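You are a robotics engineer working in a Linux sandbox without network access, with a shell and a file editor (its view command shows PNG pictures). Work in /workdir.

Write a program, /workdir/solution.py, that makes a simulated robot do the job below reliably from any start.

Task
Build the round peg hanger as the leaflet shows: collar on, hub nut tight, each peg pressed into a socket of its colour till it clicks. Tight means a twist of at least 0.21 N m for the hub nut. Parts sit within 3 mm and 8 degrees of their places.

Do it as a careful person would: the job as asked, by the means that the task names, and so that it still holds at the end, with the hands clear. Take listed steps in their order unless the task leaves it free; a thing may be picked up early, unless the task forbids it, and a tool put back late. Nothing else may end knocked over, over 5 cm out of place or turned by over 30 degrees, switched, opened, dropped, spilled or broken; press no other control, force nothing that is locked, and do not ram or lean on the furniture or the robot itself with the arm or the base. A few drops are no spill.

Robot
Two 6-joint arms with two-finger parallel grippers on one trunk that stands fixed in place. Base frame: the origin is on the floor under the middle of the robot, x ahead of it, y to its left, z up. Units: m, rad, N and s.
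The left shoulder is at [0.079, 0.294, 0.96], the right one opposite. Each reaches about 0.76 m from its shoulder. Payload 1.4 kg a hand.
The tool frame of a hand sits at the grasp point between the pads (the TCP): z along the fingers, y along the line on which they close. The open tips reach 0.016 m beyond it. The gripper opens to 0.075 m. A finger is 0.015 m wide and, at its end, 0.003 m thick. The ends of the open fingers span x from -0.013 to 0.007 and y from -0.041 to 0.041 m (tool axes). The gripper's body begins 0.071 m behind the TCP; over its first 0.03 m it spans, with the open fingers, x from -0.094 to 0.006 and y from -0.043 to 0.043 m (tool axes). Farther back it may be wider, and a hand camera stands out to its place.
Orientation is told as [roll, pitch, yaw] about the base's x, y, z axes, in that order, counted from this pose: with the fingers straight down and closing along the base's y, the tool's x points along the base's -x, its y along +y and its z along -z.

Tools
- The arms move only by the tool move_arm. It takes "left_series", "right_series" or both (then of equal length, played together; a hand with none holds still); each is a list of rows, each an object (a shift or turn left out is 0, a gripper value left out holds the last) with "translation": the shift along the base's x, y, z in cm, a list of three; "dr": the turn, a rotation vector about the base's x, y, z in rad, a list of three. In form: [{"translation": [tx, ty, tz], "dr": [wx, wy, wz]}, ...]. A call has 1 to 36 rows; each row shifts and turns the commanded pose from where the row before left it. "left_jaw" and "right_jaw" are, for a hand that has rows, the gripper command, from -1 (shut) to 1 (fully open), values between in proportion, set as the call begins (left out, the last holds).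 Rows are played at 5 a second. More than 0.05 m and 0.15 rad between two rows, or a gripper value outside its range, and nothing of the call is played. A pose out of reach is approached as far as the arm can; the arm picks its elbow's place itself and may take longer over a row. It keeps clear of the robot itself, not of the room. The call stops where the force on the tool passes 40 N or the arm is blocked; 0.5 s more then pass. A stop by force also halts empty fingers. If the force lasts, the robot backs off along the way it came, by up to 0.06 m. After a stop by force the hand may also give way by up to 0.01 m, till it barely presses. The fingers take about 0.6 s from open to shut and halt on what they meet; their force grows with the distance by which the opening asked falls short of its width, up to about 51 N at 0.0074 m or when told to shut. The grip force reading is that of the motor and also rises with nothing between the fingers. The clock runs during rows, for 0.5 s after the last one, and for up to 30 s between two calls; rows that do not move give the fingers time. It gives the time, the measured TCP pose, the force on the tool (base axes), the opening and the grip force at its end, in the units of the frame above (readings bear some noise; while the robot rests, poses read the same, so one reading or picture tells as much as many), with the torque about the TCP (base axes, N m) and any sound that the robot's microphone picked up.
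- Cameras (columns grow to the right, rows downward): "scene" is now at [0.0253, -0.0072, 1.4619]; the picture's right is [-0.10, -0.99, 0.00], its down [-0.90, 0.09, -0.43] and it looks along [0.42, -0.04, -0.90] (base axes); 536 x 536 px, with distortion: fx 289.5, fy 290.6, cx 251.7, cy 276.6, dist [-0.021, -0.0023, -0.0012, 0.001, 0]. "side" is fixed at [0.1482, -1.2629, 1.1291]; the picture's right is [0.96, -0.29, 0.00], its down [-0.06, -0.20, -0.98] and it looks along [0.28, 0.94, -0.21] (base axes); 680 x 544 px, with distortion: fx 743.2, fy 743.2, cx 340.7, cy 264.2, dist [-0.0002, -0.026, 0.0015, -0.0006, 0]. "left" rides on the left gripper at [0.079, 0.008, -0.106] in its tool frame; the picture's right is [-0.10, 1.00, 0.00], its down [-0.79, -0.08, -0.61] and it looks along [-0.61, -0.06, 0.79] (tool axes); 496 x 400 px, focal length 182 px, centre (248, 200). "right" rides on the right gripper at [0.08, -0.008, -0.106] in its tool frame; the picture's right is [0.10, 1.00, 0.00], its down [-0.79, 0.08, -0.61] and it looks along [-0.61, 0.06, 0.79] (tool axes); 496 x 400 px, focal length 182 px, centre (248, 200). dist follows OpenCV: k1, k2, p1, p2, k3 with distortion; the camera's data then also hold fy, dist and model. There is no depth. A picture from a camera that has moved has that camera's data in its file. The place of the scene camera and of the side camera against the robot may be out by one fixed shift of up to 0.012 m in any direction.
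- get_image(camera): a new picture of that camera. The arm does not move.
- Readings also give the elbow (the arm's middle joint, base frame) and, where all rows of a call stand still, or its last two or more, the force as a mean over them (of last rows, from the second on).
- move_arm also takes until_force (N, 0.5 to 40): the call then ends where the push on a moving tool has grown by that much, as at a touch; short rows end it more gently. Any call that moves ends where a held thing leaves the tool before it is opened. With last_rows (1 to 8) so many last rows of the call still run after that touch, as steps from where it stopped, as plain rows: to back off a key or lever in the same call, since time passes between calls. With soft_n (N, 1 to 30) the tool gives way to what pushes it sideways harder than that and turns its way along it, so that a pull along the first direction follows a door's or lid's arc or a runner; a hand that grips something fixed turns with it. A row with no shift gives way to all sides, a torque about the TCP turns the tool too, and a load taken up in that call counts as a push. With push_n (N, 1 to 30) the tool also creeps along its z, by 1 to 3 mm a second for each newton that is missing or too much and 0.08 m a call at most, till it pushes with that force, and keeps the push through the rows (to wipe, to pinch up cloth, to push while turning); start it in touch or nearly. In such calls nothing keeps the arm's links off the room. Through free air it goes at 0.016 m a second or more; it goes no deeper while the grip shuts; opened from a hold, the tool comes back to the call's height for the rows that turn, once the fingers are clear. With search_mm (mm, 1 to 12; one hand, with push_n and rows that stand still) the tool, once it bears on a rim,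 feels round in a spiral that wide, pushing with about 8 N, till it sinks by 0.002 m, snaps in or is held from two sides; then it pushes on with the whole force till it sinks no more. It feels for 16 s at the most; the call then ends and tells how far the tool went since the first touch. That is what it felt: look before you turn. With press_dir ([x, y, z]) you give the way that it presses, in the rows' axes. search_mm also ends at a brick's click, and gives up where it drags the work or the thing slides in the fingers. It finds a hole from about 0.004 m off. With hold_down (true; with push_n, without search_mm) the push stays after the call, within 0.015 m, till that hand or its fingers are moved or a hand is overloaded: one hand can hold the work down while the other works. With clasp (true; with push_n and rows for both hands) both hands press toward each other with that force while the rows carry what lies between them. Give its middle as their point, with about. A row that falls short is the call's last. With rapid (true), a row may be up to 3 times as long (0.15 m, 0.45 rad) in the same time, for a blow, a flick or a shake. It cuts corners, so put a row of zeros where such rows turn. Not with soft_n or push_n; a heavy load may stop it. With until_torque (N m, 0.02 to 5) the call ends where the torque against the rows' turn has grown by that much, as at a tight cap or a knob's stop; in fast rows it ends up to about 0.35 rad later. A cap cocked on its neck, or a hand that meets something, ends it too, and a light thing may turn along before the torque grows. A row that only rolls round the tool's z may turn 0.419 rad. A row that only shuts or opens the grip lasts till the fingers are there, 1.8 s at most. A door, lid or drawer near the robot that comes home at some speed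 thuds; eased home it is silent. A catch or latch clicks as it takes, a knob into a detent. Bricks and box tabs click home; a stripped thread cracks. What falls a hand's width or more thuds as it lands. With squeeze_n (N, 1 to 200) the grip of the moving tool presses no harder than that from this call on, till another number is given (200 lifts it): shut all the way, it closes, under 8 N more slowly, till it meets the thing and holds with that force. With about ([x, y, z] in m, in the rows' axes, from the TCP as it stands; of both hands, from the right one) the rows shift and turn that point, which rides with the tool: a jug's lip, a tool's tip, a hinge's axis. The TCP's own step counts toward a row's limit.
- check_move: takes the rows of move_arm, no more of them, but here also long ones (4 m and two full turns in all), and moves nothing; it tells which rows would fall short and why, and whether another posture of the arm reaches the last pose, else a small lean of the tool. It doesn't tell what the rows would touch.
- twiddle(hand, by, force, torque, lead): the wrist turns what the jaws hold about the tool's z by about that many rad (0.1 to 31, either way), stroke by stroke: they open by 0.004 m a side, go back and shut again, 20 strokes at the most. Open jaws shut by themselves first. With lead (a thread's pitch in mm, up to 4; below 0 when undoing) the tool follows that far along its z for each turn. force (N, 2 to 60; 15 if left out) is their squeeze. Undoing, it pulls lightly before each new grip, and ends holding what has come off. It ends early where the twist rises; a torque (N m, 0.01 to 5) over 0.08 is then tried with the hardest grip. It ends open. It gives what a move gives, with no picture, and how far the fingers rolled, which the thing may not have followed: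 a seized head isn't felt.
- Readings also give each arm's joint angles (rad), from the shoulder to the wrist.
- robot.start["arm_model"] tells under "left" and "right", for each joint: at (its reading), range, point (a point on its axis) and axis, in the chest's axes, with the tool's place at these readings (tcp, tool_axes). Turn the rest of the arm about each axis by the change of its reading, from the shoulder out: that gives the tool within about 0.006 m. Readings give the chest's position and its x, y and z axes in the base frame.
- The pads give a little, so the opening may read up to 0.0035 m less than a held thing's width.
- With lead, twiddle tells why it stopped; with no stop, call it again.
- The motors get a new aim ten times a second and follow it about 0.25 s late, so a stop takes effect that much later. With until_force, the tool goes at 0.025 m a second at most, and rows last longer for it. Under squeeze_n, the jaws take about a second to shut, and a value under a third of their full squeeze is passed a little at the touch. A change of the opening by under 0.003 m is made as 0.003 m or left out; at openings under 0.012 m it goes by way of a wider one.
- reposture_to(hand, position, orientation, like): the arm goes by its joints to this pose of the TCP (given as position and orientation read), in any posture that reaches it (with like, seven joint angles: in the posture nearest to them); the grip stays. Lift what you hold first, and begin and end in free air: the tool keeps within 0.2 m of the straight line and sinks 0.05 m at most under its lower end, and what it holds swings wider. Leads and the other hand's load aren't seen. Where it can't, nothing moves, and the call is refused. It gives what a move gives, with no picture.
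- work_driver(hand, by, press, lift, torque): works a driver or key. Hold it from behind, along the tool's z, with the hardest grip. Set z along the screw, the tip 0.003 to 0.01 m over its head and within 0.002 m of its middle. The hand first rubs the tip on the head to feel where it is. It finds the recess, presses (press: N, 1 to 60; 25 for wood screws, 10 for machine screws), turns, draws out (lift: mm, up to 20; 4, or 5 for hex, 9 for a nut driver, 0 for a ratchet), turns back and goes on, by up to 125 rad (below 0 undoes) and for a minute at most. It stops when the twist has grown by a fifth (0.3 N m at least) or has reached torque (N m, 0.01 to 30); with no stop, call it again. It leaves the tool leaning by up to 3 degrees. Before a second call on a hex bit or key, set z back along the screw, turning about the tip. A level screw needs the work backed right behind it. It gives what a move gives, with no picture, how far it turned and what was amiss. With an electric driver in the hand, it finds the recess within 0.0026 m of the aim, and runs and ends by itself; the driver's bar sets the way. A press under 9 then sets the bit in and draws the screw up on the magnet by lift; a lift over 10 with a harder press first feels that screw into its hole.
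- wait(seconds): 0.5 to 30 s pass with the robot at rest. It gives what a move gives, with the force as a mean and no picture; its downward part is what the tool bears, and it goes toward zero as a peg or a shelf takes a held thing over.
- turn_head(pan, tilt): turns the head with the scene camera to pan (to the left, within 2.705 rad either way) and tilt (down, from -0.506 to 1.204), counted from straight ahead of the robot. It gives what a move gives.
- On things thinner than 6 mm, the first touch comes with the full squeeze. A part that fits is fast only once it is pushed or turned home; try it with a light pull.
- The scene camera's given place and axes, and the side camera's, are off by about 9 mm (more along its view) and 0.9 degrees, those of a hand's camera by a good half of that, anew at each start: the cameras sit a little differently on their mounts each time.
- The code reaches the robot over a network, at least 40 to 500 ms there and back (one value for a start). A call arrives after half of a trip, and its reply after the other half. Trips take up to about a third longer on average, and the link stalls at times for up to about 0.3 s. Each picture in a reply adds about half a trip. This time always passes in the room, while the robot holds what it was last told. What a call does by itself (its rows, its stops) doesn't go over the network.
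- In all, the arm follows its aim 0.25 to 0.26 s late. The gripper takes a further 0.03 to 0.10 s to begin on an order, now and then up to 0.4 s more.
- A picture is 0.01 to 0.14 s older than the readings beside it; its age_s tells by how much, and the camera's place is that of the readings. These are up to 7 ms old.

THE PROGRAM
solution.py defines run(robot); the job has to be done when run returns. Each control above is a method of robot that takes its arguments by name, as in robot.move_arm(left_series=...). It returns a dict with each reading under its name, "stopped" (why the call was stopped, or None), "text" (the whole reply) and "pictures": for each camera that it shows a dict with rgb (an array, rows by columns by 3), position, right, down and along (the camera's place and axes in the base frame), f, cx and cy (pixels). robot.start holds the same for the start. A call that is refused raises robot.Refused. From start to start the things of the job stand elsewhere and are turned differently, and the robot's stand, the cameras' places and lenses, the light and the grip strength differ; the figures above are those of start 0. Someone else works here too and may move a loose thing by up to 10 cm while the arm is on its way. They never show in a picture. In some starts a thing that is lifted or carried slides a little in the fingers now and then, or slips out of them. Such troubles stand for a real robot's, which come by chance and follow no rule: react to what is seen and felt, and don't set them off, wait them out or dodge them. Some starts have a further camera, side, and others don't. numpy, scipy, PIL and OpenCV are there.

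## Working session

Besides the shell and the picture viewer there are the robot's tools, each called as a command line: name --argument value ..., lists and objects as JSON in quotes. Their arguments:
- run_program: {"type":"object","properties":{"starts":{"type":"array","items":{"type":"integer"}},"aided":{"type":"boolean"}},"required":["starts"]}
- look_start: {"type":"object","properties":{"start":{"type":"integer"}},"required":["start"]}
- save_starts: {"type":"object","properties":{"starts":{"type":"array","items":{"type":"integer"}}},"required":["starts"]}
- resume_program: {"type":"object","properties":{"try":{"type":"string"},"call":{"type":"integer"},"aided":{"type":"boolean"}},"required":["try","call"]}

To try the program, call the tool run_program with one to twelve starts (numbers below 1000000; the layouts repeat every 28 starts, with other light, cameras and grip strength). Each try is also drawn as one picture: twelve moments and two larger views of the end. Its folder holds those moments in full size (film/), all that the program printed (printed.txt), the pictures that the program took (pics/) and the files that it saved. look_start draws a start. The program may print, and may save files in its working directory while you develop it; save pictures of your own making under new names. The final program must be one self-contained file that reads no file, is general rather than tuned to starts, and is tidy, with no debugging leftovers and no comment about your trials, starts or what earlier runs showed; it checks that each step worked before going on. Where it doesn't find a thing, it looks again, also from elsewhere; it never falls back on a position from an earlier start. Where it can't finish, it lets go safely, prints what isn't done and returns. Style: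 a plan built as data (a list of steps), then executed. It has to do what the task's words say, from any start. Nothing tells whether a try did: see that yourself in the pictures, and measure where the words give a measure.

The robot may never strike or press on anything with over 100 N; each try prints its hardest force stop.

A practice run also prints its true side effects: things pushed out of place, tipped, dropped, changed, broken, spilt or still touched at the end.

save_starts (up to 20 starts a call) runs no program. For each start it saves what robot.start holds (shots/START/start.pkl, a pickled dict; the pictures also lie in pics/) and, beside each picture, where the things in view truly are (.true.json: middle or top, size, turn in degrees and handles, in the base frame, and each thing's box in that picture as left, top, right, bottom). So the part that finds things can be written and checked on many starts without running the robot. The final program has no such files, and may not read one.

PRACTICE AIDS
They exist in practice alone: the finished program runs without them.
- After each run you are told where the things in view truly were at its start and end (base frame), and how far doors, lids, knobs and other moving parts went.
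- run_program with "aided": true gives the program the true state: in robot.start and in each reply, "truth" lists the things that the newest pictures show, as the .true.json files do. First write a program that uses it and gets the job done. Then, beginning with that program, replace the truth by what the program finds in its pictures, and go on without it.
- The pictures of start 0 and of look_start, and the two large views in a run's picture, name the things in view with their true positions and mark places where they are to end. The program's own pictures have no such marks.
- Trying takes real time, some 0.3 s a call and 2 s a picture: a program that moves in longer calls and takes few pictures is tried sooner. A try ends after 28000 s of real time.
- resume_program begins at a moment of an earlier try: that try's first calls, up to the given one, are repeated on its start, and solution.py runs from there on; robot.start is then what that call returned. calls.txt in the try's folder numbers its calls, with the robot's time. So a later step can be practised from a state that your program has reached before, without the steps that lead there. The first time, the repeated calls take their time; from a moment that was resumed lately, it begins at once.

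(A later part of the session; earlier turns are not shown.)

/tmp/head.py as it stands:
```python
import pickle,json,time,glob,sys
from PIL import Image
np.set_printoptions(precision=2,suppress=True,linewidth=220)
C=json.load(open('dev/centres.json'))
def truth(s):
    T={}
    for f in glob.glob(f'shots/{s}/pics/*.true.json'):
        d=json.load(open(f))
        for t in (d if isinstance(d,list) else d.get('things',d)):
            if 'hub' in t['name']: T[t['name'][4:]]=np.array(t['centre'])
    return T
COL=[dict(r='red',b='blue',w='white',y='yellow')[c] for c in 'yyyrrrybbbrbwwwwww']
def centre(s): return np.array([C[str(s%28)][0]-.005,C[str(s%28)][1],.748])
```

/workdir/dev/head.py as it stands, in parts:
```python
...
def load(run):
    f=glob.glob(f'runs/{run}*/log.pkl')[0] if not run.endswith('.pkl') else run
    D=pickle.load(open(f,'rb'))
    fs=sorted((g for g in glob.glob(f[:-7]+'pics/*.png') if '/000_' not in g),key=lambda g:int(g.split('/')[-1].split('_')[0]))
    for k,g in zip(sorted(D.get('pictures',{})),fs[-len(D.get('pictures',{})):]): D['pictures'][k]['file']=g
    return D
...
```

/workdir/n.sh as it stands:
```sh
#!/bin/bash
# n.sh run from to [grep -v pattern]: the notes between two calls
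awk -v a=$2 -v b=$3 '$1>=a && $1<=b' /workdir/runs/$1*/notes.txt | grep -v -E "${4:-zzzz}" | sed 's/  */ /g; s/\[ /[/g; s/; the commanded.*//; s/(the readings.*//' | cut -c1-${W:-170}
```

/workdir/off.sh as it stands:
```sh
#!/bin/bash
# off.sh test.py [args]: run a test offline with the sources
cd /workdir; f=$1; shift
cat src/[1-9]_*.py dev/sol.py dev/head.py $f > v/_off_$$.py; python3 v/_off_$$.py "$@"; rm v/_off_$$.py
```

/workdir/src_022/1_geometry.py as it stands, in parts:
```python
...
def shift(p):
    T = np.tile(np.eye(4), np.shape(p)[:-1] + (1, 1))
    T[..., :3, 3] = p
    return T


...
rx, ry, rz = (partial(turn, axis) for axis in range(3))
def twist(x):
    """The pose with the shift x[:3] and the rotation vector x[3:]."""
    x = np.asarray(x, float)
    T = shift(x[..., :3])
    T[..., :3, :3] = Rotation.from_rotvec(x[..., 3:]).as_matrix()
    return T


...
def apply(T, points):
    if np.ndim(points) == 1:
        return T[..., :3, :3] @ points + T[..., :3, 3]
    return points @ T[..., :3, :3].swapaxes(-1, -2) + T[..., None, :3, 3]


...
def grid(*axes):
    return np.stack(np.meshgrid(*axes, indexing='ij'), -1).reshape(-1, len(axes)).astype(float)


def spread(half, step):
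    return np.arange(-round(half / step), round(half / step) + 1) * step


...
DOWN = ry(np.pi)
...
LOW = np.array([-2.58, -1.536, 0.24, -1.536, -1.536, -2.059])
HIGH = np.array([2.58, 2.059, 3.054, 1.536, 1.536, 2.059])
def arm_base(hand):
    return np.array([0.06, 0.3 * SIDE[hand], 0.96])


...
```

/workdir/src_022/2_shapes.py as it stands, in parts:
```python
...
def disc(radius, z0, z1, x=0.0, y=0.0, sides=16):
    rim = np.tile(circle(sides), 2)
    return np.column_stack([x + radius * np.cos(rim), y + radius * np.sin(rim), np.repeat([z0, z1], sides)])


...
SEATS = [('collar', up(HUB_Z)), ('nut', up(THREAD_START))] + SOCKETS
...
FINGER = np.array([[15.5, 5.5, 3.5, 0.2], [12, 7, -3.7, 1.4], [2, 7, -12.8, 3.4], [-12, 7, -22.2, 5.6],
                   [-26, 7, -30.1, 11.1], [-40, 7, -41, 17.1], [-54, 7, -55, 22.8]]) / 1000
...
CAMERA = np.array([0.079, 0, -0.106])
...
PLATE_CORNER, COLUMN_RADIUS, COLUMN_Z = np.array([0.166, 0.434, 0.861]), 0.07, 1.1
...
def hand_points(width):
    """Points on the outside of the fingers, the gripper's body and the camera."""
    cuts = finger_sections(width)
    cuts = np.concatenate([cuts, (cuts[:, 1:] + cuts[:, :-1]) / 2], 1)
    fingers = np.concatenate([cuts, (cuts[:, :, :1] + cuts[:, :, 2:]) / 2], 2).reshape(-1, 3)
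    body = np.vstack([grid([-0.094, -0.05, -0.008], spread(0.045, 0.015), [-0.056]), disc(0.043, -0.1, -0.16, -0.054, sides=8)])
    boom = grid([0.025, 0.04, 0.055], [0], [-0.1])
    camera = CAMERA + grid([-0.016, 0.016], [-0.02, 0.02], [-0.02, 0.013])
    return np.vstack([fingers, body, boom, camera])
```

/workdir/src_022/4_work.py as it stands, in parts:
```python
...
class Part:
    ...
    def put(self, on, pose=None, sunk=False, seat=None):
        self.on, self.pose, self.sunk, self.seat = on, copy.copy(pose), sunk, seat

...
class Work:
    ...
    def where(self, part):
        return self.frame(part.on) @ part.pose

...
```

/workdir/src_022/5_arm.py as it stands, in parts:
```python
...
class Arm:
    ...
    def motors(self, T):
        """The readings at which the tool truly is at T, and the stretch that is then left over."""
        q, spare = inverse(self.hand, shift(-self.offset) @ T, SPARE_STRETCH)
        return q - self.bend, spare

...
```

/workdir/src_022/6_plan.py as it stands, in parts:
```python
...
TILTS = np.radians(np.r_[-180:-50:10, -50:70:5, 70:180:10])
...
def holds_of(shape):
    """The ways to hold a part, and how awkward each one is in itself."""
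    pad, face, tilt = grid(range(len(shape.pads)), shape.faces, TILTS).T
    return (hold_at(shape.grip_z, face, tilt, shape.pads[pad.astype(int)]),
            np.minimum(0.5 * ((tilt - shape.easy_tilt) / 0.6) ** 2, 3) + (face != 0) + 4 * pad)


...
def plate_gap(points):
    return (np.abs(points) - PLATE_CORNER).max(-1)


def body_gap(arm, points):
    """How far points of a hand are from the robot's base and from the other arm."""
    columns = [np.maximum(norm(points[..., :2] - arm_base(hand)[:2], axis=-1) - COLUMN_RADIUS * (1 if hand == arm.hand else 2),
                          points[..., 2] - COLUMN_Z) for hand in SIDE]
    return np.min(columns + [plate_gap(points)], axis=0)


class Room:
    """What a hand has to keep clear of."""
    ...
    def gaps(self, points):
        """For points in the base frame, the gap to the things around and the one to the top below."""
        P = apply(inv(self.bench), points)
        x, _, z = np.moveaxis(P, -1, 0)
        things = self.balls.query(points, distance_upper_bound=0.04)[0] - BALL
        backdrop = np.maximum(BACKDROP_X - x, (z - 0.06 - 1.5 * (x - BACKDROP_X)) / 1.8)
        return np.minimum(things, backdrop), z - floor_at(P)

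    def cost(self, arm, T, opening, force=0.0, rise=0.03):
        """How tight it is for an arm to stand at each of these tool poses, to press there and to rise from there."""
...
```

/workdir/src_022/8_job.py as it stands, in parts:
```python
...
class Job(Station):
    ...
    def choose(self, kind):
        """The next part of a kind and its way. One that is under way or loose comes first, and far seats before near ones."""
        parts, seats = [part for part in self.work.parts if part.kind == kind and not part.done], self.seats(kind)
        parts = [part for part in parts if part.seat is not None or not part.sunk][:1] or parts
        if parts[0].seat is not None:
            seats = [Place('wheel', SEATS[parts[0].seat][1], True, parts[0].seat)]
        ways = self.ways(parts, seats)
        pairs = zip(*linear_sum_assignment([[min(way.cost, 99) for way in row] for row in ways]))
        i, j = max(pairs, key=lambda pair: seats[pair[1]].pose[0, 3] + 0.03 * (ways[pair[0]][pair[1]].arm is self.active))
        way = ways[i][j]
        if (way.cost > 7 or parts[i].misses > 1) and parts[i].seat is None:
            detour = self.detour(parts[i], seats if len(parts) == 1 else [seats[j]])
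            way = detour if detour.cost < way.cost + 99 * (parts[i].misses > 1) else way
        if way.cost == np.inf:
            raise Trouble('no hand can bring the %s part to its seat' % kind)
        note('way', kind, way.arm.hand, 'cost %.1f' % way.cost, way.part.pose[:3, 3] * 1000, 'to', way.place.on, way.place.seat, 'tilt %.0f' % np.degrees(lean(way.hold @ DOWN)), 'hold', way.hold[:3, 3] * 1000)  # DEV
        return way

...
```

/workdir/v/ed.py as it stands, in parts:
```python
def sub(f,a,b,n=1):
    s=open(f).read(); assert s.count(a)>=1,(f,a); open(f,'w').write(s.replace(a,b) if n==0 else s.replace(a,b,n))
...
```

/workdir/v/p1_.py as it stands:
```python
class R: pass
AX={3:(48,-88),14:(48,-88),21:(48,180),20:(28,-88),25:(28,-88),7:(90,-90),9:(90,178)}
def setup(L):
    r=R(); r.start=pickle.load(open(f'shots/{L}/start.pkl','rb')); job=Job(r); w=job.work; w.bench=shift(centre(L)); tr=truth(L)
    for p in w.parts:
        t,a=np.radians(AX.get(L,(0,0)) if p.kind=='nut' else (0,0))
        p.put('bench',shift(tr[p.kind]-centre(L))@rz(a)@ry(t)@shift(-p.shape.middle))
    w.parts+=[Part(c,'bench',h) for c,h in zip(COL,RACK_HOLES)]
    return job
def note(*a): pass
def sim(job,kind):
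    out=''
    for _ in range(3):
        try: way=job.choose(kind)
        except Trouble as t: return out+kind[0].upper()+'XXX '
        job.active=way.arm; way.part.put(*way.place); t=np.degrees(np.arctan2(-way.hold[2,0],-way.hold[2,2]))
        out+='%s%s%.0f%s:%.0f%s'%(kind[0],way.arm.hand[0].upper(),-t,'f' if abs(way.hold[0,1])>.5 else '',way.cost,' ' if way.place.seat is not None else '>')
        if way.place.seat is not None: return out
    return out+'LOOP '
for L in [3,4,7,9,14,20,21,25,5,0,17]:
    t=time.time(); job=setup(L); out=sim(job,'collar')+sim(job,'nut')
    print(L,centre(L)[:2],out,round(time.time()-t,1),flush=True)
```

```bash
cd /workdir && sed -n 1055,1090p runs/017_start49/solution.py; ls runs/017_start49/*.pkl; python3 - <<'EOF'
import pickle,glob
for f in glob.glob('/workdir/runs/017_start49/*.pkl'): print(f)
EOF
```

```text
def run(robot):
    job = Job(robot); a = job.arms[1]; job.arms[0].jump(job.rest_pose(job.arms[0]))
    a.jump(shift([0.36, -0.25, 0.95]) @ DOWN)
    rng = np.random.default_rng(1); out = []
    for opening in (0.04, 0.075):
        a.grip(opening); n = 0
        while n < (600 if opening < .05 else 150):
            p = np.array([rng.uniform(.17, .22), rng.uniform(-.55, .15), rng.uniform(.75, .87)])
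            u = rng.random()
            if u > .6: p[1] = rng.uniform(-.45, -.15)
            radial = np.arctan2(p[1] + .3, p[0] + .05)
            d = np.array([-1., 0, 0]) if u < .8 else -np.array([np.cos(radial), np.sin(radial), 0])
            if u < .12: d = np.array([0, 0, -1.]); p[0] = rng.uniform(.1, .2); p[2] = .85
            R = rz(radial * rng.uniform(0, 1) + rng.uniform(-1.7, 1.7)) @ ry(-rng.uniform(-.9, .6)) @ rx(rng.normal() * .15) @ DOWN
            T = shift(p + d * np.arange(-.085, .052, .004)[:, None]) @ R
            q, spare = inverse('right', T)
            ok = (np.minimum(q - LOW, HIGH - q).min(1) > .05) & (spare > .003)
            m = len(ok) if ok.all() else np.argmin(ok)
            if m < 22: continue
            T = T[:m]; poses = np.concatenate([[forward('right', a.aim)], T])
            rows = [{'translation': (100 * x[:3]).tolist(), 'dr': x[3:].tolist()} for x in map(step_between, poses, poses[1:])]
            r = robot.check_move(right_series=rows); out.append((opening, T, r['text'])); n += 1
    DBG['checks'] = out; DBG['last'] = r
import sys, types, pickle
_m = sys.modules['sol'] = types.ModuleType('sol')
for _n, _c in list(globals().items()):
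    if isinstance(_c, type) and _c.__module__ == Trouble.__module__ and _c is not Trouble:
        setattr(_m, _n, _c)
for _c in list(vars(_m).values()):
    if isinstance(_c, type):
        _c.__module__ = 'sol'
import pickle, copy, time, sys
np.set_printoptions(precision=1, suppress=True, linewidth=250)
DBG = dict(calls=0, t=0.0, pics=0, sights=[], moves=[], lines=[], t0=time.time())
runs/017_start49/log.pkl
/workdir/runs/017_start49/log.pkl
```

```bash
cd /workdir && cat > v/c3.py <<'EOF'
import re
class U(pickle.Unpickler):
    def find_class(s,m,n):
        try: return super().find_class(m,n)
        except Exception: return type(n,(),{})
D=U(open('runs/017_start49/log.pkl','rb')).load()
print(D['checks'][3][2][:300])
rows=[]
for op,T,text in D['checks']:
    m=re.search(r'rows? (\d+)',text) if 'fall short' in text else None
    if not m: continue
    k=int(m.group(1))-1
    if k<1: continue
    P=apply(T[k-1:k+1],hand_points(op)); pg=plate_gap(P); cg=np.maximum(norm(P[...,:2]-arm_base('right')[:2],axis=-1)-COLUMN_RADIUS,P[...,2]-COLUMN_Z)
    i=pg[1].argmin(); j=cg[1].argmin()
    rows.append((pg.min(1).mean()*1000,cg.min(1).mean()*1000,i,j,*P[1,i]*1000,P[1,j,2]*1000,op*1000))
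R=np.array(rows); g=np.minimum(R[:,0],R[:,1]); print(len(R),np.percentile(g,[0,5,25,50,75,90,95,99,100]))
def grp(i): return 'tip' if i<104 and hand_points(.04)[int(i),2]>-.005 else 'finger' if i<104 else 'body' if i<125 else 'motor' if i<141 else 'boom' if i<144 else 'cam'
import collections
G=collections.defaultdict(list)
for r in R:
    if r[0]<r[1]: G['plate '+grp(r[2])+(' top' if r[6]-861>r[4]-166 else ' face')].append(r[0])
    else: G['column '+grp(r[3])].append(r[1])
for k,v in sorted(G.items()): print(k,len(v),np.percentile(v,[0,25,50,75,90,100]).round(0))
print(R[np.argsort(-g)[:12]].round(0))
EOF
./off.sh v/c3.py
```

```text
every row is in reach
656 [-39.96 -19.91  -5.95  -3.53  -2.04  -0.82   0.29   5.67  12.85]
column cam 80 [-39. -19. -10.  -5.  -3.   2.]
column motor 3 [-11.  -8.  -6.  -3.  -1.  -0.]
column tip 1 [-3. -3. -3. -3. -3. -3.]
plate body face 38 [-9. -5. -2. -1.  2. 13.]
plate body top 11 [-2. -1.  3.  5.  6.  9.]
plate cam face 23 [-13.  -6.  -5.  -3.  -2.  -1.]
plate cam top 25 [-16. -12.  -9.  -7.  -5.   9.]
plate finger face 173 [-7. -4. -3. -2. -1. 12.]
plate finger top 25 [-6. -4. -3. -2. -1.  0.]
plate motor face 5 [-12.  -6.  -4.  -2.  -1.  -0.]
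plate motor top 1 [1. 1. 1. 1. 1. 1.]
plate tip face 228 [-40.  -8.  -4.  -2.  -1.   2.]
plate tip top 43 [-5. -4. -3. -2. -0.  2.]
[[  13.  109.  110.   24.  177.  -90.  828.  846.   75.]
 [  12.   67.  100.   76.  176. -375.  869.  874.   75.]
 [  11.   75.   79.   84.  175. -423.  863.  848.   75.]
 [  10.  228.   46.   24.  175.    6.  863.  867.   75.]
 [   9.   88.  116.  110.  171. -433.  870.  839.   40.]
 [   9.   98.  148.  148.  147. -443.  865.  865.   40.]
 [   6.  117.  110.   24.  144.  -88.  867.  869.   40.]
 [   5.   88.  110.   24.  169. -123.  862.  912.   75.]
 [   5.   55.  117.  135.  150. -439.  855.  947.   40.]
 [   5.   39.  117.  134.  160. -206.  866.  967.   40.]
 [   4.   94.  124.  135.  152. -438.  851.  957.   40.]
 [   3.  263.   38.  150.  168.  109.  858.  959.   40.]]
```

```bash
cd /workdir && cat v/ed.py && cat > v/e1.py <<'EOF'
exec(open('v/ed.py').read())
sub('src/2_shapes.py', """    body = np.vstack([grid([-0.094, -0.05, -0.008], spread(0.045, 0.015), [-0.056]), disc(0.043, -0.1, -0.16, -0.054, sides=8)])
""", """    across = np.linspace(-1, 1, 7) * max(0.045, width / 2 + FINGER[-1, 3])
    body = np.vstack([grid(np.linspace(-0.088, 0, 7), across, [-0.059]), disc(0.043, -0.1, -0.16, -0.054, sides=8)])
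""")
EOF
python3 v/e1.py && cat > v/c4.py <<'EOF'
exec(open('v/p1_.py').read().split('for L in')[0])
job=setup(21); nut=job.work.parts[1]; job.work.parts[0].put('wheel',SEATS[0][1],True,0); arm=job.arms[1]; room=Room(job.work,nut); sh=nut.shape
holds,awk=holds_of(sh); W=job.work.where(nut); mid=apply(W,sh.middle); hand=hand_points(sh.opening)
print('axis',W[:3,2],'mid',mid)
for skew in (0,.2,-.2,.4,-.4,.6,-.6,.9,-.9):
    P=shift(mid)@rz(skew)@shift(-mid)@W
    T=(P@sh.spins[:,None]@holds).reshape(-1,4,4); c=room.cost(arm,T,sh.opening); 
    for k in np.argsort(c)[:2]:
        if c[k]==np.inf: continue
        pts=apply(T[k],hand); th,fl=room.gaps(pts); cam=apply(T[k],CAMERA); line=cam+(mid-cam)*np.linspace(0,1,40)[:,None]
        print('skew %.1f cost %.1f'%(skew,c[k]),'pad',k%len(holds)//len(TILTS),'tilt %.0f'%np.degrees(TILTS[k%len(TILTS)]),'z',T[k][:3,2],'x',T[k][:3,0],'body %.0f things %.0f floor %.1f see %.0f'%(body_gap(arm,pts).min()*1000,th.min()*1000,fl.min()*1000,plate_gap(line).min()*1000),arm.motors(T[k])[0])
EOF
./off.sh v/c4.py
```

```text
def sub(f,a,b,n=1):
    s=open(f).read(); assert s.count(a)>=1,(f,a); open(f,'w').write(s.replace(a,b) if n==0 else s.replace(a,b,n))
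def between(f,a,b,new):
    s=open(f).read(); i=s.index(a); j=s.index(b,i+1) if b else len(s); open(f,'w').write(s[:i]+new+s[j:])
axis [-0.74  0.    0.67] mid [ 0.18 -0.35  0.75]
```

```bash
cd /workdir && cat > v/c4.py <<'EOF'
exec(open('v/p1_.py').read().split('for L in')[0])
job=setup(21); nut=job.work.parts[1]; job.work.parts[0].put('wheel',SEATS[0][1],True,0); arm=job.arms[1]; room=Room(job.work,nut); sh=nut.shape
W=job.work.where(nut); mid=apply(W,np.array([0,0,.0105])); hand=hand_points(sh.opening)
G=grid(np.radians(np.arange(-130,131,5)),np.radians(np.arange(-45,46,3)),np.radians(np.arange(-45,46,3)))
for pad in (.007,.011):
  T=shift(mid)@ry(G[:,1])@rx(G[:,2])@rz(G[:,0])@DOWN@shift([0,0,-pad])
  q,spare=arm.motors(T); jl=np.minimum(q-LOW,HIGH-q).min(1); ok=np.flatnonzero(jl>.08); T,q,jl,g=T[ok],q[ok],jl[ok],G[ok]
  pts=apply(T,hand); b=body_gap(arm,pts).min(1); ok=np.flatnonzero(b>-.004); T,q,jl,g,b,pts=T[ok],q[ok],jl[ok],g[ok],b[ok],pts[ok]
  th,fl=room.gaps(pts); th=th.min(1); fl=fl.min(1); mis=np.degrees(np.arcsin(np.abs(T[:,:3,1]@W[:3,2])))
  m=np.minimum(np.minimum(b,th),fl+.004)
  for lo,hi in ((0,5),(5,15),(15,25),(25,35),(35,50),(50,70),(70,91)):
    s=np.flatnonzero((mis>=lo)&(mis<hi))
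    if len(s):
        k=s[m[s].argmax()]; cam=apply(T[k],CAMERA); line=cam+(mid-cam)*np.linspace(0,1,40)[:,None]
        print(pad,'mis %.0f'%mis[k],'yaw,pitch,roll',np.degrees(g[k]),'body %.0f things %.0f floor %.1f joint %.2f see %.0f'%(b[k]*1000,th[k]*1000,fl[k]*1000,jl[k],plate_gap(line).min()*1000))
EOF
./off.sh v/c4.py
```

```text
0.007 mis 1 yaw,pitch,roll [ 0. 24. -3.] body 4 things 2 floor 4.1 joint 0.65 see -6
0.007 mis 12 yaw,pitch,roll [10. 18.  6.] body 2 things 2 floor 0.3 joint 0.58 see -14
0.007 mis 18 yaw,pitch,roll [-15.  30. -15.] body 2 things 2 floor -2.5 joint 0.72 see 1
0.007 mis 28 yaw,pitch,roll [-25.  27. -15.] body -1 things 0 floor -4.9 joint 0.66 see -2
0.007 mis 38 yaw,pitch,roll [35. 30. 21.] body -3 things -3 floor -7.1 joint 0.70 see 2
0.007 mis 50 yaw,pitch,roll [40. 24. 42.] body -3 things -3 floor -8.3 joint 0.57 see -8
0.007 mis 73 yaw,pitch,roll [-105.   45.   30.] body -4 things 4 floor -15.1 joint 0.44 see 13
0.011 mis 3 yaw,pitch,roll [ 0. 21.  9.] body 5 things 3 floor 6.5 joint 0.66 see -10
0.011 mis 10 yaw,pitch,roll [-10.  24.   0.] body 3 things 2 floor 4.6 joint 0.67 see -4
0.011 mis 15 yaw,pitch,roll [-15.  24.  -3.] body 2 things 2 floor 3.2 joint 0.66 see -4
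0.011 mis 27 yaw,pitch,roll [-25.  30. -12.] body 1 things 1 floor -1.5 joint 0.73 see 6
0.011 mis 36 yaw,pitch,roll [30. 24. 24.] body -0 things -0 floor -2.9 joint 0.74 see -8
0.011 mis 51 yaw,pitch,roll [45. 33. 42.] body -1 things -1 floor -7.4 joint 0.46 see -0
0.011 mis 86 yaw,pitch,roll [-95.  39.  30.] body -4 things 5 floor -9.5 joint 0.51 see 13
```

```bash
cd /workdir && cat > v/e1.py <<'EOF'
exec(open('v/ed.py').read())
sub('src/2_shapes.py', "grid([-0.016, 0.016], [-0.02, 0.02], [-0.02, 0.013])", "grid([-0.011, 0.011], [-0.016, 0.016], [-0.012, 0.009])")
EOF
python3 v/e1.py && sed -i 's/i<104 else .body. if i<125 else .motor. if i<141 else .boom. if i<144/i<104 else "body" if i<153 else "motor" if i<169 else "boom" if i<172/' v/c3.py && ./off.sh v/c3.py | head -16 && ./off.sh v/c4.py | grep -E "mis ([0-9]|1[0-9]) " && ./off.sh v/p1_.py; cat v/p2_.py | tail -12
```

```text
every row is in reach
656 [-39.96 -17.21  -5.02  -3.22  -1.74  -0.11   2.15   6.91  11.23]
column cam 69 [-33. -15.  -7.  -0.   4.   9.]
column motor 3 [-11.  -8.  -6.  -3.  -1.  -0.]
column tip 1 [-3. -3. -3. -3. -3. -3.]
plate body face 53 [-9. -4. -2. -1.  0.  3.]
plate body top 17 [-4. -1.  1.  6.  6.  9.]
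plate boom face 1 [-5. -5. -5. -5. -5. -5.]
plate cam face 21 [-11.  -5.  -2.   3.   6.   7.]
plate cam top 12 [-9. -7. -5. -1.  1. 11.]
plate finger face 172 [-7. -4. -3. -2. -1. 10.]
plate finger top 27 [-6. -4. -3. -2. -1.  0.]
plate motor face 4 [-12.  -8.  -5.  -3.  -2.  -1.]
plate tip face 231 [-40.  -8.  -4.  -2.  -1.   2.]
plate tip top 45 [-5. -4. -3. -2.  0.  3.]
[[  11.  105.  176.  176.  155. -445.  858.  858.   40.]
0.007 mis 1 yaw,pitch,roll [ 0. 21. -3.] body 4 things 3 floor 4.8 joint 0.60 see -11
0.007 mis 12 yaw,pitch,roll [10. 18.  6.] body 2 things 2 floor 0.3 joint 0.58 see -14
0.007 mis 18 yaw,pitch,roll [-15.  30. -15.] body 2 things 2 floor -2.5 joint 0.72 see 1
0.011 mis 1 yaw,pitch,roll [ 0. 18. -3.] body 4 things 3 floor 9.3 joint 0.56 see -13
0.011 mis 10 yaw,pitch,roll [-10.  24.   0.] body 3 things 2 floor 4.6 joint 0.67 see -4
0.011 mis 16 yaw,pitch,roll [10. 21. 18.] body 4 things 2 floor -0.2 joint 0.71 see -12
3 [0.39 0.  ] cL-30:2 nR-20:1  0.2
4 [0.54 0.  ] cL-30:2 nR-30:1  0.2
7 [0.39 0.  ] cL5:2 nR-70:6>nR-60:1  1.3
9 [0.49 0.  ] cL20:2 nR60:6>nR40:2  1.1
14 [ 0.34 -0.05] cL15:2 nR-15:1  0.3
20 [0.49 0.05] cL5:2 nR-25:1  0.2
21 [ 0.34 -0.15] cR15:2 NXXX  0.3
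25 [ 0.39 -0.15] cR10:2 nR-5:1  0.3
5 [ 0.39 -0.15] cR-5:2 nR-0:0  0.3
0 [ 0.54 -0.1 ] cR-25:2 nR-45:1  0.2
17 [ 0.49 -0.1 ] cL-40:3 nR-0:1  0.2
seen=set()
for L in range(28):
    key=tuple(np.round(centre(L)[:2],2))
    if key in seen: continue
    seen.add(key); job=setup(L)
    for p,i in zip(job.work.parts[:2],(0,1)): p.put('wheel',SEATS[i][1],True,i); p.done=True
    out=''
    for k in 'white '*6+'red '*4+'yellow '*4+'blue '*4,:
        for kind in k.split():
            out+=sim(job,kind)
            for p in job.work.parts: p.done=p.seat is not None
    print(L,key[0],key[1],' '.join(w for w in out.split() if int(w.split(':')[-1] if 'XXX' not in w and 'LOOP' not in w else 99)>1 or '>' in w),flush=True)
```

```bash
cd /workdir && cat > v/c5.py <<'EOF'
exec(open('v/p1_.py').read().split('for L in')[0])
job=setup(21); nut=job.work.parts[1]; job.work.parts[0].put('wheel',SEATS[0][1],True,0); arm=job.arms[1]; room=Room(job.work,nut); sh=nut.shape
W=job.work.where(nut); mid=apply(W,np.array([0,0,.0105])); hand=hand_points(sh.opening)
for roll in (-10,0,10):
  for pitch in (6,12,18,24,30):
    T=shift(mid)@ry(np.radians(pitch))@rx(np.radians(roll))@DOWN@shift([0,0,-.01]); T=shift(mid)@twist(np.r_[0,0,0,W[:3,2]*np.radians(roll)])@ry(np.radians(pitch))@DOWN@shift([0,0,-.01]); pts=apply(T,hand); b=body_gap(arm,pts); th,fl=room.gaps(pts); i=b.argmin(); j=th.argmin()
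    print(roll,pitch,'body %.0f'%(b[i]*1000),hand[i]*1000,pts[i]*1000,'things %.0f'%(th[j]*1000),hand[j]*1000,pts[j]*1000,'floor %.0f'%(fl.min()*1000))
EOF
./off.sh v/c5.py; cat >> v/c3.py <<'EOF'
print('camera as a ball')
def boxd(P):
    lo=np.array([-1,-.434,.794]); hi=np.array([.166,.434,.861]); return norm(np.maximum(np.maximum(lo-P,P-hi),0),axis=-1)
A=[];B=[]
for op,T,text in D['checks']:
    m=re.search(r'rows? (\d+)',text) if 'fall short' in text else None
    if not m or int(m.group(1))<2: continue
    k=int(m.group(1))-1; h=hand_points(op)[:169]; P=apply(T[k-1:k+1],h)
    other=min(plate_gap(P).min(1).mean(),(norm(P[...,:2]-arm_base('right')[:2],axis=-1)-.07).min(1).mean())
    if other<.012: continue
    c=apply(T[k-1:k+1],np.array([.08,-.008,-.106])).mean(0); col=norm(c[:2]-arm_base('right')[:2])
    if boxd(c)<col-.065: A.append((boxd(c)*1000,*c*1000))
    else: B.append((col*1000,c[2]*1000))
A=np.array(A);B=np.array(B); print(len(A),np.percentile(A[:,0],[0,10,25,50,75,90,100]),len(B))
for z in range(860,1040,20):
    s=B[(B[:,1]>z)&(B[:,1]<=z+20)]
    if len(s): print(z,len(s),np.sort(s[:,0]).round(0))
EOF
./off.sh v/c3.py | sed -n '/ball/,$p'
```

```text
-10 6 body -10 [ 90.  16. -97.] [ 102.34 -343.09  871.18] things 0 [-73.33   0.   -59.  ] [ 258.28 -370.18  813.51] floor 6
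-10 12 body 1 [ 90.  16. -97.] [ 114.73 -345.52  878.57] things -4 [-73.33   0.   -59.  ] [ 264.24 -369.74  804.83] floor 7
-10 18 body 3 [  7.  -22.4  12. ] [ 169.31 -374.25  751.1 ] things -2 [-73.33   0.   -59.  ] [ 269.26 -369.13  795.59] floor 7
-10 24 body 3 [  7.  -22.4  12. ] [ 169.37 -374.35  751.85] things -0 [-58.67   0.   -59.  ] [ 259.95 -367.54  791.9 ] floor 5
-10 30 body 3 [  5.5 -21.2  15.5] [ 169.23 -372.75  749.  ] things -3 [-58.67   0.   -59.  ] [ 263.64 -366.84  783.2 ] floor 4
0 6 body -15 [ 90.  16. -97.] [ 100.82 -337.    869.49] things -0 [-73.33 -15.   -59.  ] [ 259.29 -368.    814.63] floor 9
0 12 body -5 [ 90.  16. -97.] [ 113.36 -337.    877.05] things -3 [-73.33 -15.   -59.  ] [ 265.22 -368.    805.92] floor 9
0 18 body 6 [ 7.  22.4 12. ] [ 171.87 -330.6   753.93] things -0 [-73.33 -15.   -59.  ] [ 270.21 -368.    796.63] floor 9
0 24 body 6 [ 5.5 21.2 15.5] [ 171.88 -331.8   750.89] things -1 [-58.67 -15.   -59.  ] [ 260.8  -368.    792.85] floor 8
0 30 body 6 [ 5.5 21.2 15.5] [ 171.63 -331.8   751.66] things -3 [-58.67 -15.   -59.  ] [ 264.45 -368.    784.1 ] floor 6
10 6 body -20 [  90.   16. -118.] [ 100.64 -328.45  887.74] things 1 [-73.33 -30.   -59.  ] [ 261.77 -365.37  817.38] floor 6
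10 12 body -11 [ 90.  16. -97.] [ 111.01 -328.97  874.44] things -0 [-73.33 -30.   -59.  ] [ 267.72 -365.8   808.7 ] floor 7
10 18 body -1 [ 90.  16. -97.] [ 124.13 -326.63  880.49] things 1 [-58.67 -30.   -59.  ] [ 258.86 -367.45  804.06] floor 7
10 24 body 3 [ 7.  22.4 12. ] [ 169.37 -331.65  751.85] things -3 [-58.67 -30.   -59.  ] [ 263.44 -368.    795.77] floor 5
10 30 body 3 [ 5.5 21.2 15.5] [ 169.23 -333.25  749.  ] things -3 [-58.67 -30.   -59.  ] [ 267.12 -368.71  787.07] floor 4
camera as a ball
27 [ 0.99  3.76  7.35 16.45 19.79 21.89 22.04] 38
860 1 [74.]
880 4 [68. 72. 74. 84.]
900 10 [66. 75. 77. 77. 77. 78. 79. 81. 82. 86.]
920 17 [80. 82. 82. 83. 83. 84. 84. 85. 85. 86. 86. 87. 88. 88. 88. 89. 92.]
940 5 [84. 86. 89. 89. 91.]
1000 1 [61.]
```

```bash
cd /workdir && cat > v/c4.py <<'EOF'
exec(open('v/p1_.py').read().split('for L in')[0])
job=setup(21); nut=job.work.parts[1]; job.work.parts[0].put('wheel',SEATS[0][1],True,0); arm=job.arms[1]; room=Room(job.work,nut); sh=nut.shape
def plate_gap(P):
    lo=np.array([-1,-.434,.794]); hi=np.array([.166,.434,.861]); return np.maximum(lo-P,P-hi).max(-1)
W=job.work.where(nut); mid=apply(W,np.array([0,0,.0105])); op=.038; hand=hand_points(op)
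hand=np.vstack([hand[:-8],grid(np.linspace(-.088,0,12),np.linspace(-.043,.043,12),[-.06,-.07,-.08]),np.array([.08,-.008,-.106])+.016*np.vstack([np.eye(3),-np.eye(3)])])
G=grid(np.radians(np.arange(-130,131,5)),np.radians(np.arange(-45,46,3)),np.radians(np.arange(-45,46,3)))
for pad in (.007,.011):
  T=shift(mid)@ry(G[:,1])@rx(G[:,2])@rz(G[:,0])@DOWN@shift([0,0,-pad])
  q,spare=arm.motors(T); jl=np.minimum(q-LOW,HIGH-q).min(1); ok=np.flatnonzero(jl>.08); T,q,jl,g=T[ok],q[ok],jl[ok],G[ok]
  pts=apply(T,hand[np.r_[0:169:3,-6:0]]); ok=np.flatnonzero(body_gap(arm,pts).min(1)>-.004); T,q,jl,g=T[ok],q[ok],jl[ok],g[ok]
  pts=apply(T,hand); b=body_gap(arm,pts).min(1); ok=np.flatnonzero(b>-.004); T,q,jl,g,b,pts=T[ok],q[ok],jl[ok],g[ok],b[ok],pts[ok]
  th,fl=room.gaps(pts); th=th.min(1); fl=fl.min(1); mis=np.degrees(np.arcsin(np.abs(T[:,:3,1]@W[:3,2])))
  m=np.minimum(np.minimum(b,th),fl+.004)
  for lo,hi in ((0,5),(5,15),(15,25),(25,35),(35,50),(50,70),(70,91)):
    s=np.flatnonzero((mis>=lo)&(mis<hi))
    if len(s):
        k=s[m[s].argmax()]; cam=apply(T[k],CAMERA); line=cam+(mid-cam)*np.linspace(0,1,40)[:,None]
        print(pad,'mis %.0f'%mis[k],'yaw,pitch,roll',np.degrees(g[k]),'body %.0f things %.0f floor %.1f joint %.2f see %.0f'%(b[k]*1000,th[k]*1000,fl[k]*1000,jl[k],plate_gap(line).min()*1000))
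EOF
./off.sh v/c4.py
```

```text
0.007 mis 4 yaw,pitch,roll [ 15.  18. -24.] body 7 things 9 floor 2.4 joint 0.53 see -14
0.007 mis 7 yaw,pitch,roll [ 15.  21. -21.] body 10 things 8 floor 3.6 joint 0.57 see -9
0.007 mis 19 yaw,pitch,roll [ 25.  24. -15.] body 7 things 8 floor 2.6 joint 0.61 see -0
0.007 mis 28 yaw,pitch,roll [ 35.  27. -24.] body 4 things 9 floor 0.1 joint 0.64 see 11
0.007 mis 38 yaw,pitch,roll [ 45.  27. -21.] body 2 things 12 floor -2.2 joint 0.62 see 15
0.007 mis 52 yaw,pitch,roll [ 60.  27. -21.] body -0 things 6 floor -4.6 joint 0.59 see 17
0.007 mis 71 yaw,pitch,roll [-80.  30.  27.] body -1 things 5 floor -7.6 joint 0.66 see 22
0.011 mis 4 yaw,pitch,roll [ 15.  18. -24.] body 8 things 9 floor 5.9 joint 0.54 see -12
0.011 mis 14 yaw,pitch,roll [ 20.  24. -18.] body 9 things 8 floor 5.3 joint 0.62 see -1
0.011 mis 20 yaw,pitch,roll [ 25.  27. -18.] body 9 things 9 floor 3.9 joint 0.66 see 6
0.011 mis 29 yaw,pitch,roll [ 35.  30. -24.] body 7 things 7 floor 2.7 joint 0.70 see 14
0.011 mis 35 yaw,pitch,roll [ 40.  30. -18.] body 6 things 13 floor 0.7 joint 0.68 see 15
0.011 mis 50 yaw,pitch,roll [ 55.  30. -15.] body 4 things 12 floor -2.0 joint 0.65 see 18
0.011 mis 72 yaw,pitch,roll [-80.  30.  21.] body 3 things 1 floor -4.5 joint 0.68 see 22
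```

```bash
cd /workdir
for s in 140 144 154 147 149 160 142 166; do echo "== $s"; grep -E "TROUBLE|lifted|reply" runs/022_start$s/notes.txt | grep -v "heard" | cut -c1-190; done; cat v/tr.py; ./off.sh v/tr.py 3 022_start140 022_start144 022_start154 022_start147 022_start149 022_start160 022_start142 022_start166 2>&1 | tail -40
```

```text
== 140
== 144
== 154
== 147
 20    49 TROUBLE the collar part is no longer where it was
 93   207 TROUBLE the left camera does not make out the work
== 149
 77   156 TROUBLE the nut part is no longer where it was
== 160
== 142
== 166
# tr.py thr runs: truth against belief for held parts (mm, bench axes | true tilt/believed tilt); prints carries whose error passes thr
thr=float(sys.argv[1]); allE=[]
for r in sys.argv[2:]:
  for d in sorted(glob.glob(f'runs/{r}*')):
    D=load(d+'/log.pkl'); L=int(d.split('start')[1]); last={n:b for c,n,b in D['sights'] if n is not None}; cur=None; print('#',d); rows={}
    for n,b in last.items():
        if n not in D.get('truth',{}): continue
        s=pickle.loads(b); part=[p for p in s.work.parts if p.on is s.arm and s.arm is not None]
        if not part or not s.sound(.5,.3): continue
        p=part[0]; sh=SHAPES[p.kind]; T=shift(centre(L))@inv(s.poses[0])@s.arm.mount@p.pose
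        mid=apply(T,[0,0,(sh.top-STEM)/2 if isinstance(sh,Peg) else .008]); t=min(D['truth'][n],key=lambda t:norm(np.array(t['centre'])-mid)); e=(np.array(t['centre'])-mid)*1000
        if norm(e)>25: continue
        rows.setdefault((s.work.parts.index(p),p.kind),[]).append((n,*e,t['tilt'],np.degrees(lean(T))))
    for (k,kind),R in rows.items():
        R=np.array(R); i=min(1,len(R)-1); allE.append(R[i,1:])
        if max(norm(R[i,1:4]),abs(R[i,4]-R[i,5]))>thr: print(int(R[0,0]),kind[:3],*['(%.0f %.0f %.0f|%.0f/%.0f)'%tuple(R[j,1:]) for j in (0,1,2,3,5) if j<len(R)])
    del D
allE=np.array(allE); print(len(allE),'median',np.median(allE,0),'mad',1.48*np.median(np.abs(allE-np.median(allE,0)),0))
# runs/022_start140
# runs/022_start144
486 red (-3 -1 -2|0/3) (-5 2 1|3/2) (-6 1 3|1/1) (1 0 -0|1/0) (1 1 0|2/1)
# runs/022_start154
60 nut (1 1 -1|10/1) (-0 1 -1|10/1) (0 0 -0|9/0) (-1 0 -1|9/1)
# runs/022_start147
# runs/022_start149
62 nut (5 -1 -4|91/91) (7 -4 -5|90/90) (-1 -0 0|3/4) (-1 -1 0|2/0) (-1 -0 -0|1/0)
652 yel (-2 2 1|1/0) (-3 2 0|1/0) (-3 2 0|1/1) (-3 2 -0|1/0) (-3 2 -0|1/0)
# runs/022_start160
63 nut (2 1 -1|6/1) (1 1 -1|5/0) (1 0 -2|6/1) (2 -0 -1|6/1) (2 0 -1|6/1)
442 red (-1 0 -0|2/1) (-3 2 -1|0/1) (-3 3 0|1/0) (-3 3 -1|1/1)
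671 blu (-2 -3 2|1/1) (-3 -3 4|0/1) (-3 -3 1|1/1) (-3 -2 2|0/1) (-3 -2 0|1/0)
# runs/022_start142
# runs/022_start166
412 red (1 0 -1|2/1) (-3 2 2|2/1) (-5 2 2|2/1) (-5 2 2|3/1) (-4 2 2|2/1)
724 blu (-2 0 2|1/0) (-3 -0 3|1/0) (-3 -0 2|1/1) (-3 -0 2|1/0)
128 median [0.11 0.07 0.04 1.   0.38] mad [0.56 1.04 0.51 0.   0.29]
```

```bash
cd /workdir && ./n.sh 022_start147 11 30 "nudge"; ./n.sh 022_start147 84 100 nudge; ./n.sh 022_start149 60 90 "nudge|look 0"; grep -h "stopped" runs/022_start1{40,44,66}/notes.txt | cut -c1-260; cat st.py | head -40
```

```text
 11 19 look 0 [313 610] [342 867] jump [-23. 12.7 -9.9] wheel [0.7 -0.5 4.4]
 11 19 == collar on
 13 24 look 0 [405 85] [462 129] jump [0.8 -0.5 -0.2] wheel [0.1 -0.1 3.3]
 13 24 find collar [-112. 168.] fit 0.83 [-112.2 168.5 8. ] axis [0. 0. 100.]
 16 37 look 0 [369 692] [385 801] jump [4. -2.6 -3.9] wheel [0.3 -0.3 -0.3]
 16 37 find collar [-112. 168.] fit 0.83 [-112.4 168. 8. ] axis [0. 0. 100.] two
 16 37 way collar right cost 1.5 [-112.4 168. 0. ] to wheel 0 tilt 15 hold [1.8 0. 17.8]
 18 46 look 0 [694 133] [729 169] jump [-2.6 2.5 0. ] wheel [0.4 0.2 1.5]
 18 46 again fit 0.67 [1. -0.8 0. ]
 20 49 look 0 [792 33] [891 35] jump [0.2 -1.9 -0.4] wheel [0. -0. 0.1]
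 20 49 again fit 0.01 [-7. -4.3 0. ]
 20 49 TROUBLE the collar part is no longer where it was
 25 64 look 0 [607 285] [684 381] jump [0.3 1.6 -0.6] wheel [0.2 -0.1 2.2]
 25 64 find collar [-36. 184.] fit 0.84 [-37. 185. 8.] axis [0. 0. 100.]
 27 70 look 0 [562 169] [705 219] jump [-0.6 -1.6 0.5] wheel [0.3 -0.6 0.5]
 27 70 find collar [-36. 184.] fit 0.80 [-36.7 185.2 8. ] axis [0. 0. 100.] two
 27 70 way collar left cost 1.6 [-36.7 185.2 0. ] to wheel 0 tilt 15 hold [1.8 0. 17.8]
 29 76 look 0 [621 115] [726 172] jump [1. 1.7 -1.2] wheel [0.1 -0.2 0.7]
 29 76 again fit 0.66 [-0.3 -0.5 0. ]
 84 193 look 0 [321 607] [337 707] jump [2.2 2.3 -3. ] wheel [-0.3 0.6 1.3]
 84 193 find nut [-104. -172.] fit 0.73 [-104. -172. 14.4] axis [-47.8 87.8 -0.4] two
 84 193 way nut left cost 2.0 [-100.2 -179.1 14.5] to wheel 1 tilt 45 hold [4.9 0. 15.9]
 86 199 look 0 [464 105] [582 186] jump [-0.6 0.3 -2.6] wheel [1. 0. -5.7]
 86 199 again fit 0.81 [0. 0. 0.]
 88 202 look 0 [281 168] [394 310] jump [-0.4 2.2 1.8] wheel [-0.4 -0.1 -1.6]
 88 202 again fit 0.54 [-2. 1.3 0. ]
 93 207 look 0 [159 64] [264 261] jump [-2. -0.2 1.4] wheel [-0.9 -0.2 2.6]
 93 207 look 1 [158 70] [260 257] jump [-2. -0.2 1.6] wheel [-0.7 -0.2 2.5]
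 93 207 look 2 [145 64] [244 268] jump [-1.1 -0.5 -1. ] wheel [-0.6 -4.8 -46.5]
 93 207 TROUBLE the left camera does not make out the work
 95 213 way nut right cost 3.1 [-102.2 -177.8 14.5] to wheel 1 tilt 60 hold [-6.1 0. 14.5]
 98 227 look 0 [618 370] [714 431] jump [1.3 -0.9 0.4] wheel [-0.1 0.5 -0.4]
 98 227 again fit 0.67 [2. -2.5 0. ]
100 230 look 0 [523 395] [669 454] jump [0.2 -1.1 -0.2] wheel [-0.3 0.3 0.2]
100 230 again fit 0.73 [0. 0.8 0. ]
 69 134 head [378 117] [508 211] wheel [3.7 1.8 -1.6]
 71 138 find nut [-92. -172.] fit 0.63 [-92.5 -171.6 14. ] axis [-86.9 48.5 -9.9]
 73 144 find nut [-92. -172.] fit 0.59 [-93.5 -171.7 15.4] axis [-85.9 49.7 12.5] two
 73 144 way nut right cost 1.4 [-86.6 -175.6 14.4] to wheel 1 tilt 35 hold [4. 0. 16.7]
 75 154 again fit 0.53 [-2.3 2. 0. ]
 77 156 again fit 0.33 [4.3 -3. 0. ]
 77 156 TROUBLE the nut part is no longer where it was
 81 164 find nut [-72. -180.] fit 0.69 [-92.8 -171.2 14. ] axis [-86.6 50. 0. ]
 83 172 find nut [-72. -180.] fit 0.61 [-93.3 -172.1 13.2] axis [-85.4 52.1 0.5] two
 83 172 way nut right cost 1.8 [-86.5 -176.3 13.1] to wheel 1 tilt 55 hold [-5.7 0. 15. ]
 85 177 again fit 0.55 [0.3 2.5 0. ]
 87 179 again fit 0.70 [-0.8 -1.3 0. ]
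503   794 reply move_arm {'heard': 'snap', 'stopped in row 8 (left hand)': 'the force on the tool passed its limit at 40 N (the readings are from after the stop); the commanded pose is now the measured one'}
613   945 reply move_arm {'heard': 'snap', 'stopped in row 9 (right hand)': 'the force on the tool passed its limit at 40 N (the readings are from after the stop); the commanded pose is now the measured one'}
558   701 reply move_arm {'heard': 'snap', 'stopped in row 7 (left hand)': 'the force on the tool passed its limit at 40 N (the readings are from after the stop); the commanded pose is now the measured one'}
519   680 reply move_arm {'heard': 'snap', 'stopped in row 11 (left hand)': 'the force on the tool passed its limit at 40 N (the readings are from after the stop); the commanded pose is now the measured one'}
# st.py runs... : one line for each part that was carried
import sys,re,glob
for r in sys.argv[1:]:
  for f in sorted(glob.glob(f'/workdir/runs/{r}*/notes.txt')):
    print('#',f.split('/')[3]); out=''
    for l in open(f):
        w=re.sub(r'[\[\],]',' ',l).split()
        if len(w)<3: continue
        k=w[2]
        if k=='way':
            print(out) if out else 0; out='%s %s%s t%s c%s>%s '%(w[0],w[3][:3],w[4][0].upper(),w[w.index('tilt')+1],w[6],w[w.index('tilt')-1])
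        elif k=='off': x,y,z=map(float,w[3:6]); out+=('(%.0f,%.0f,%.1f)'%(x,y,z) if z<1 else '.')
        elif k=='wiggle': out+='W'
        elif k=='press': out+=' P%d%s'%(float(w[3]),'S' if 'snap' in l else '')
        elif k=='pressed': out+='=%s '%w[5]
        elif k=='seat': out+=' h%s/%s'%(w[6],w[8])
        elif k=='in' and float(w[5])-float(w[4])>.1: out+=' slid%s/%s(%s)'%(w[4],w[5],','.join(w[6:9]))
        elif k=='TROUBLE': out+=' !'+('stop'+w[w.index('N')-1]+'N' if 'limit at' in l else ' '.join(w[3:])[-34:])
        elif k=='find': out+=' find'+w[7]
    print(out)
```

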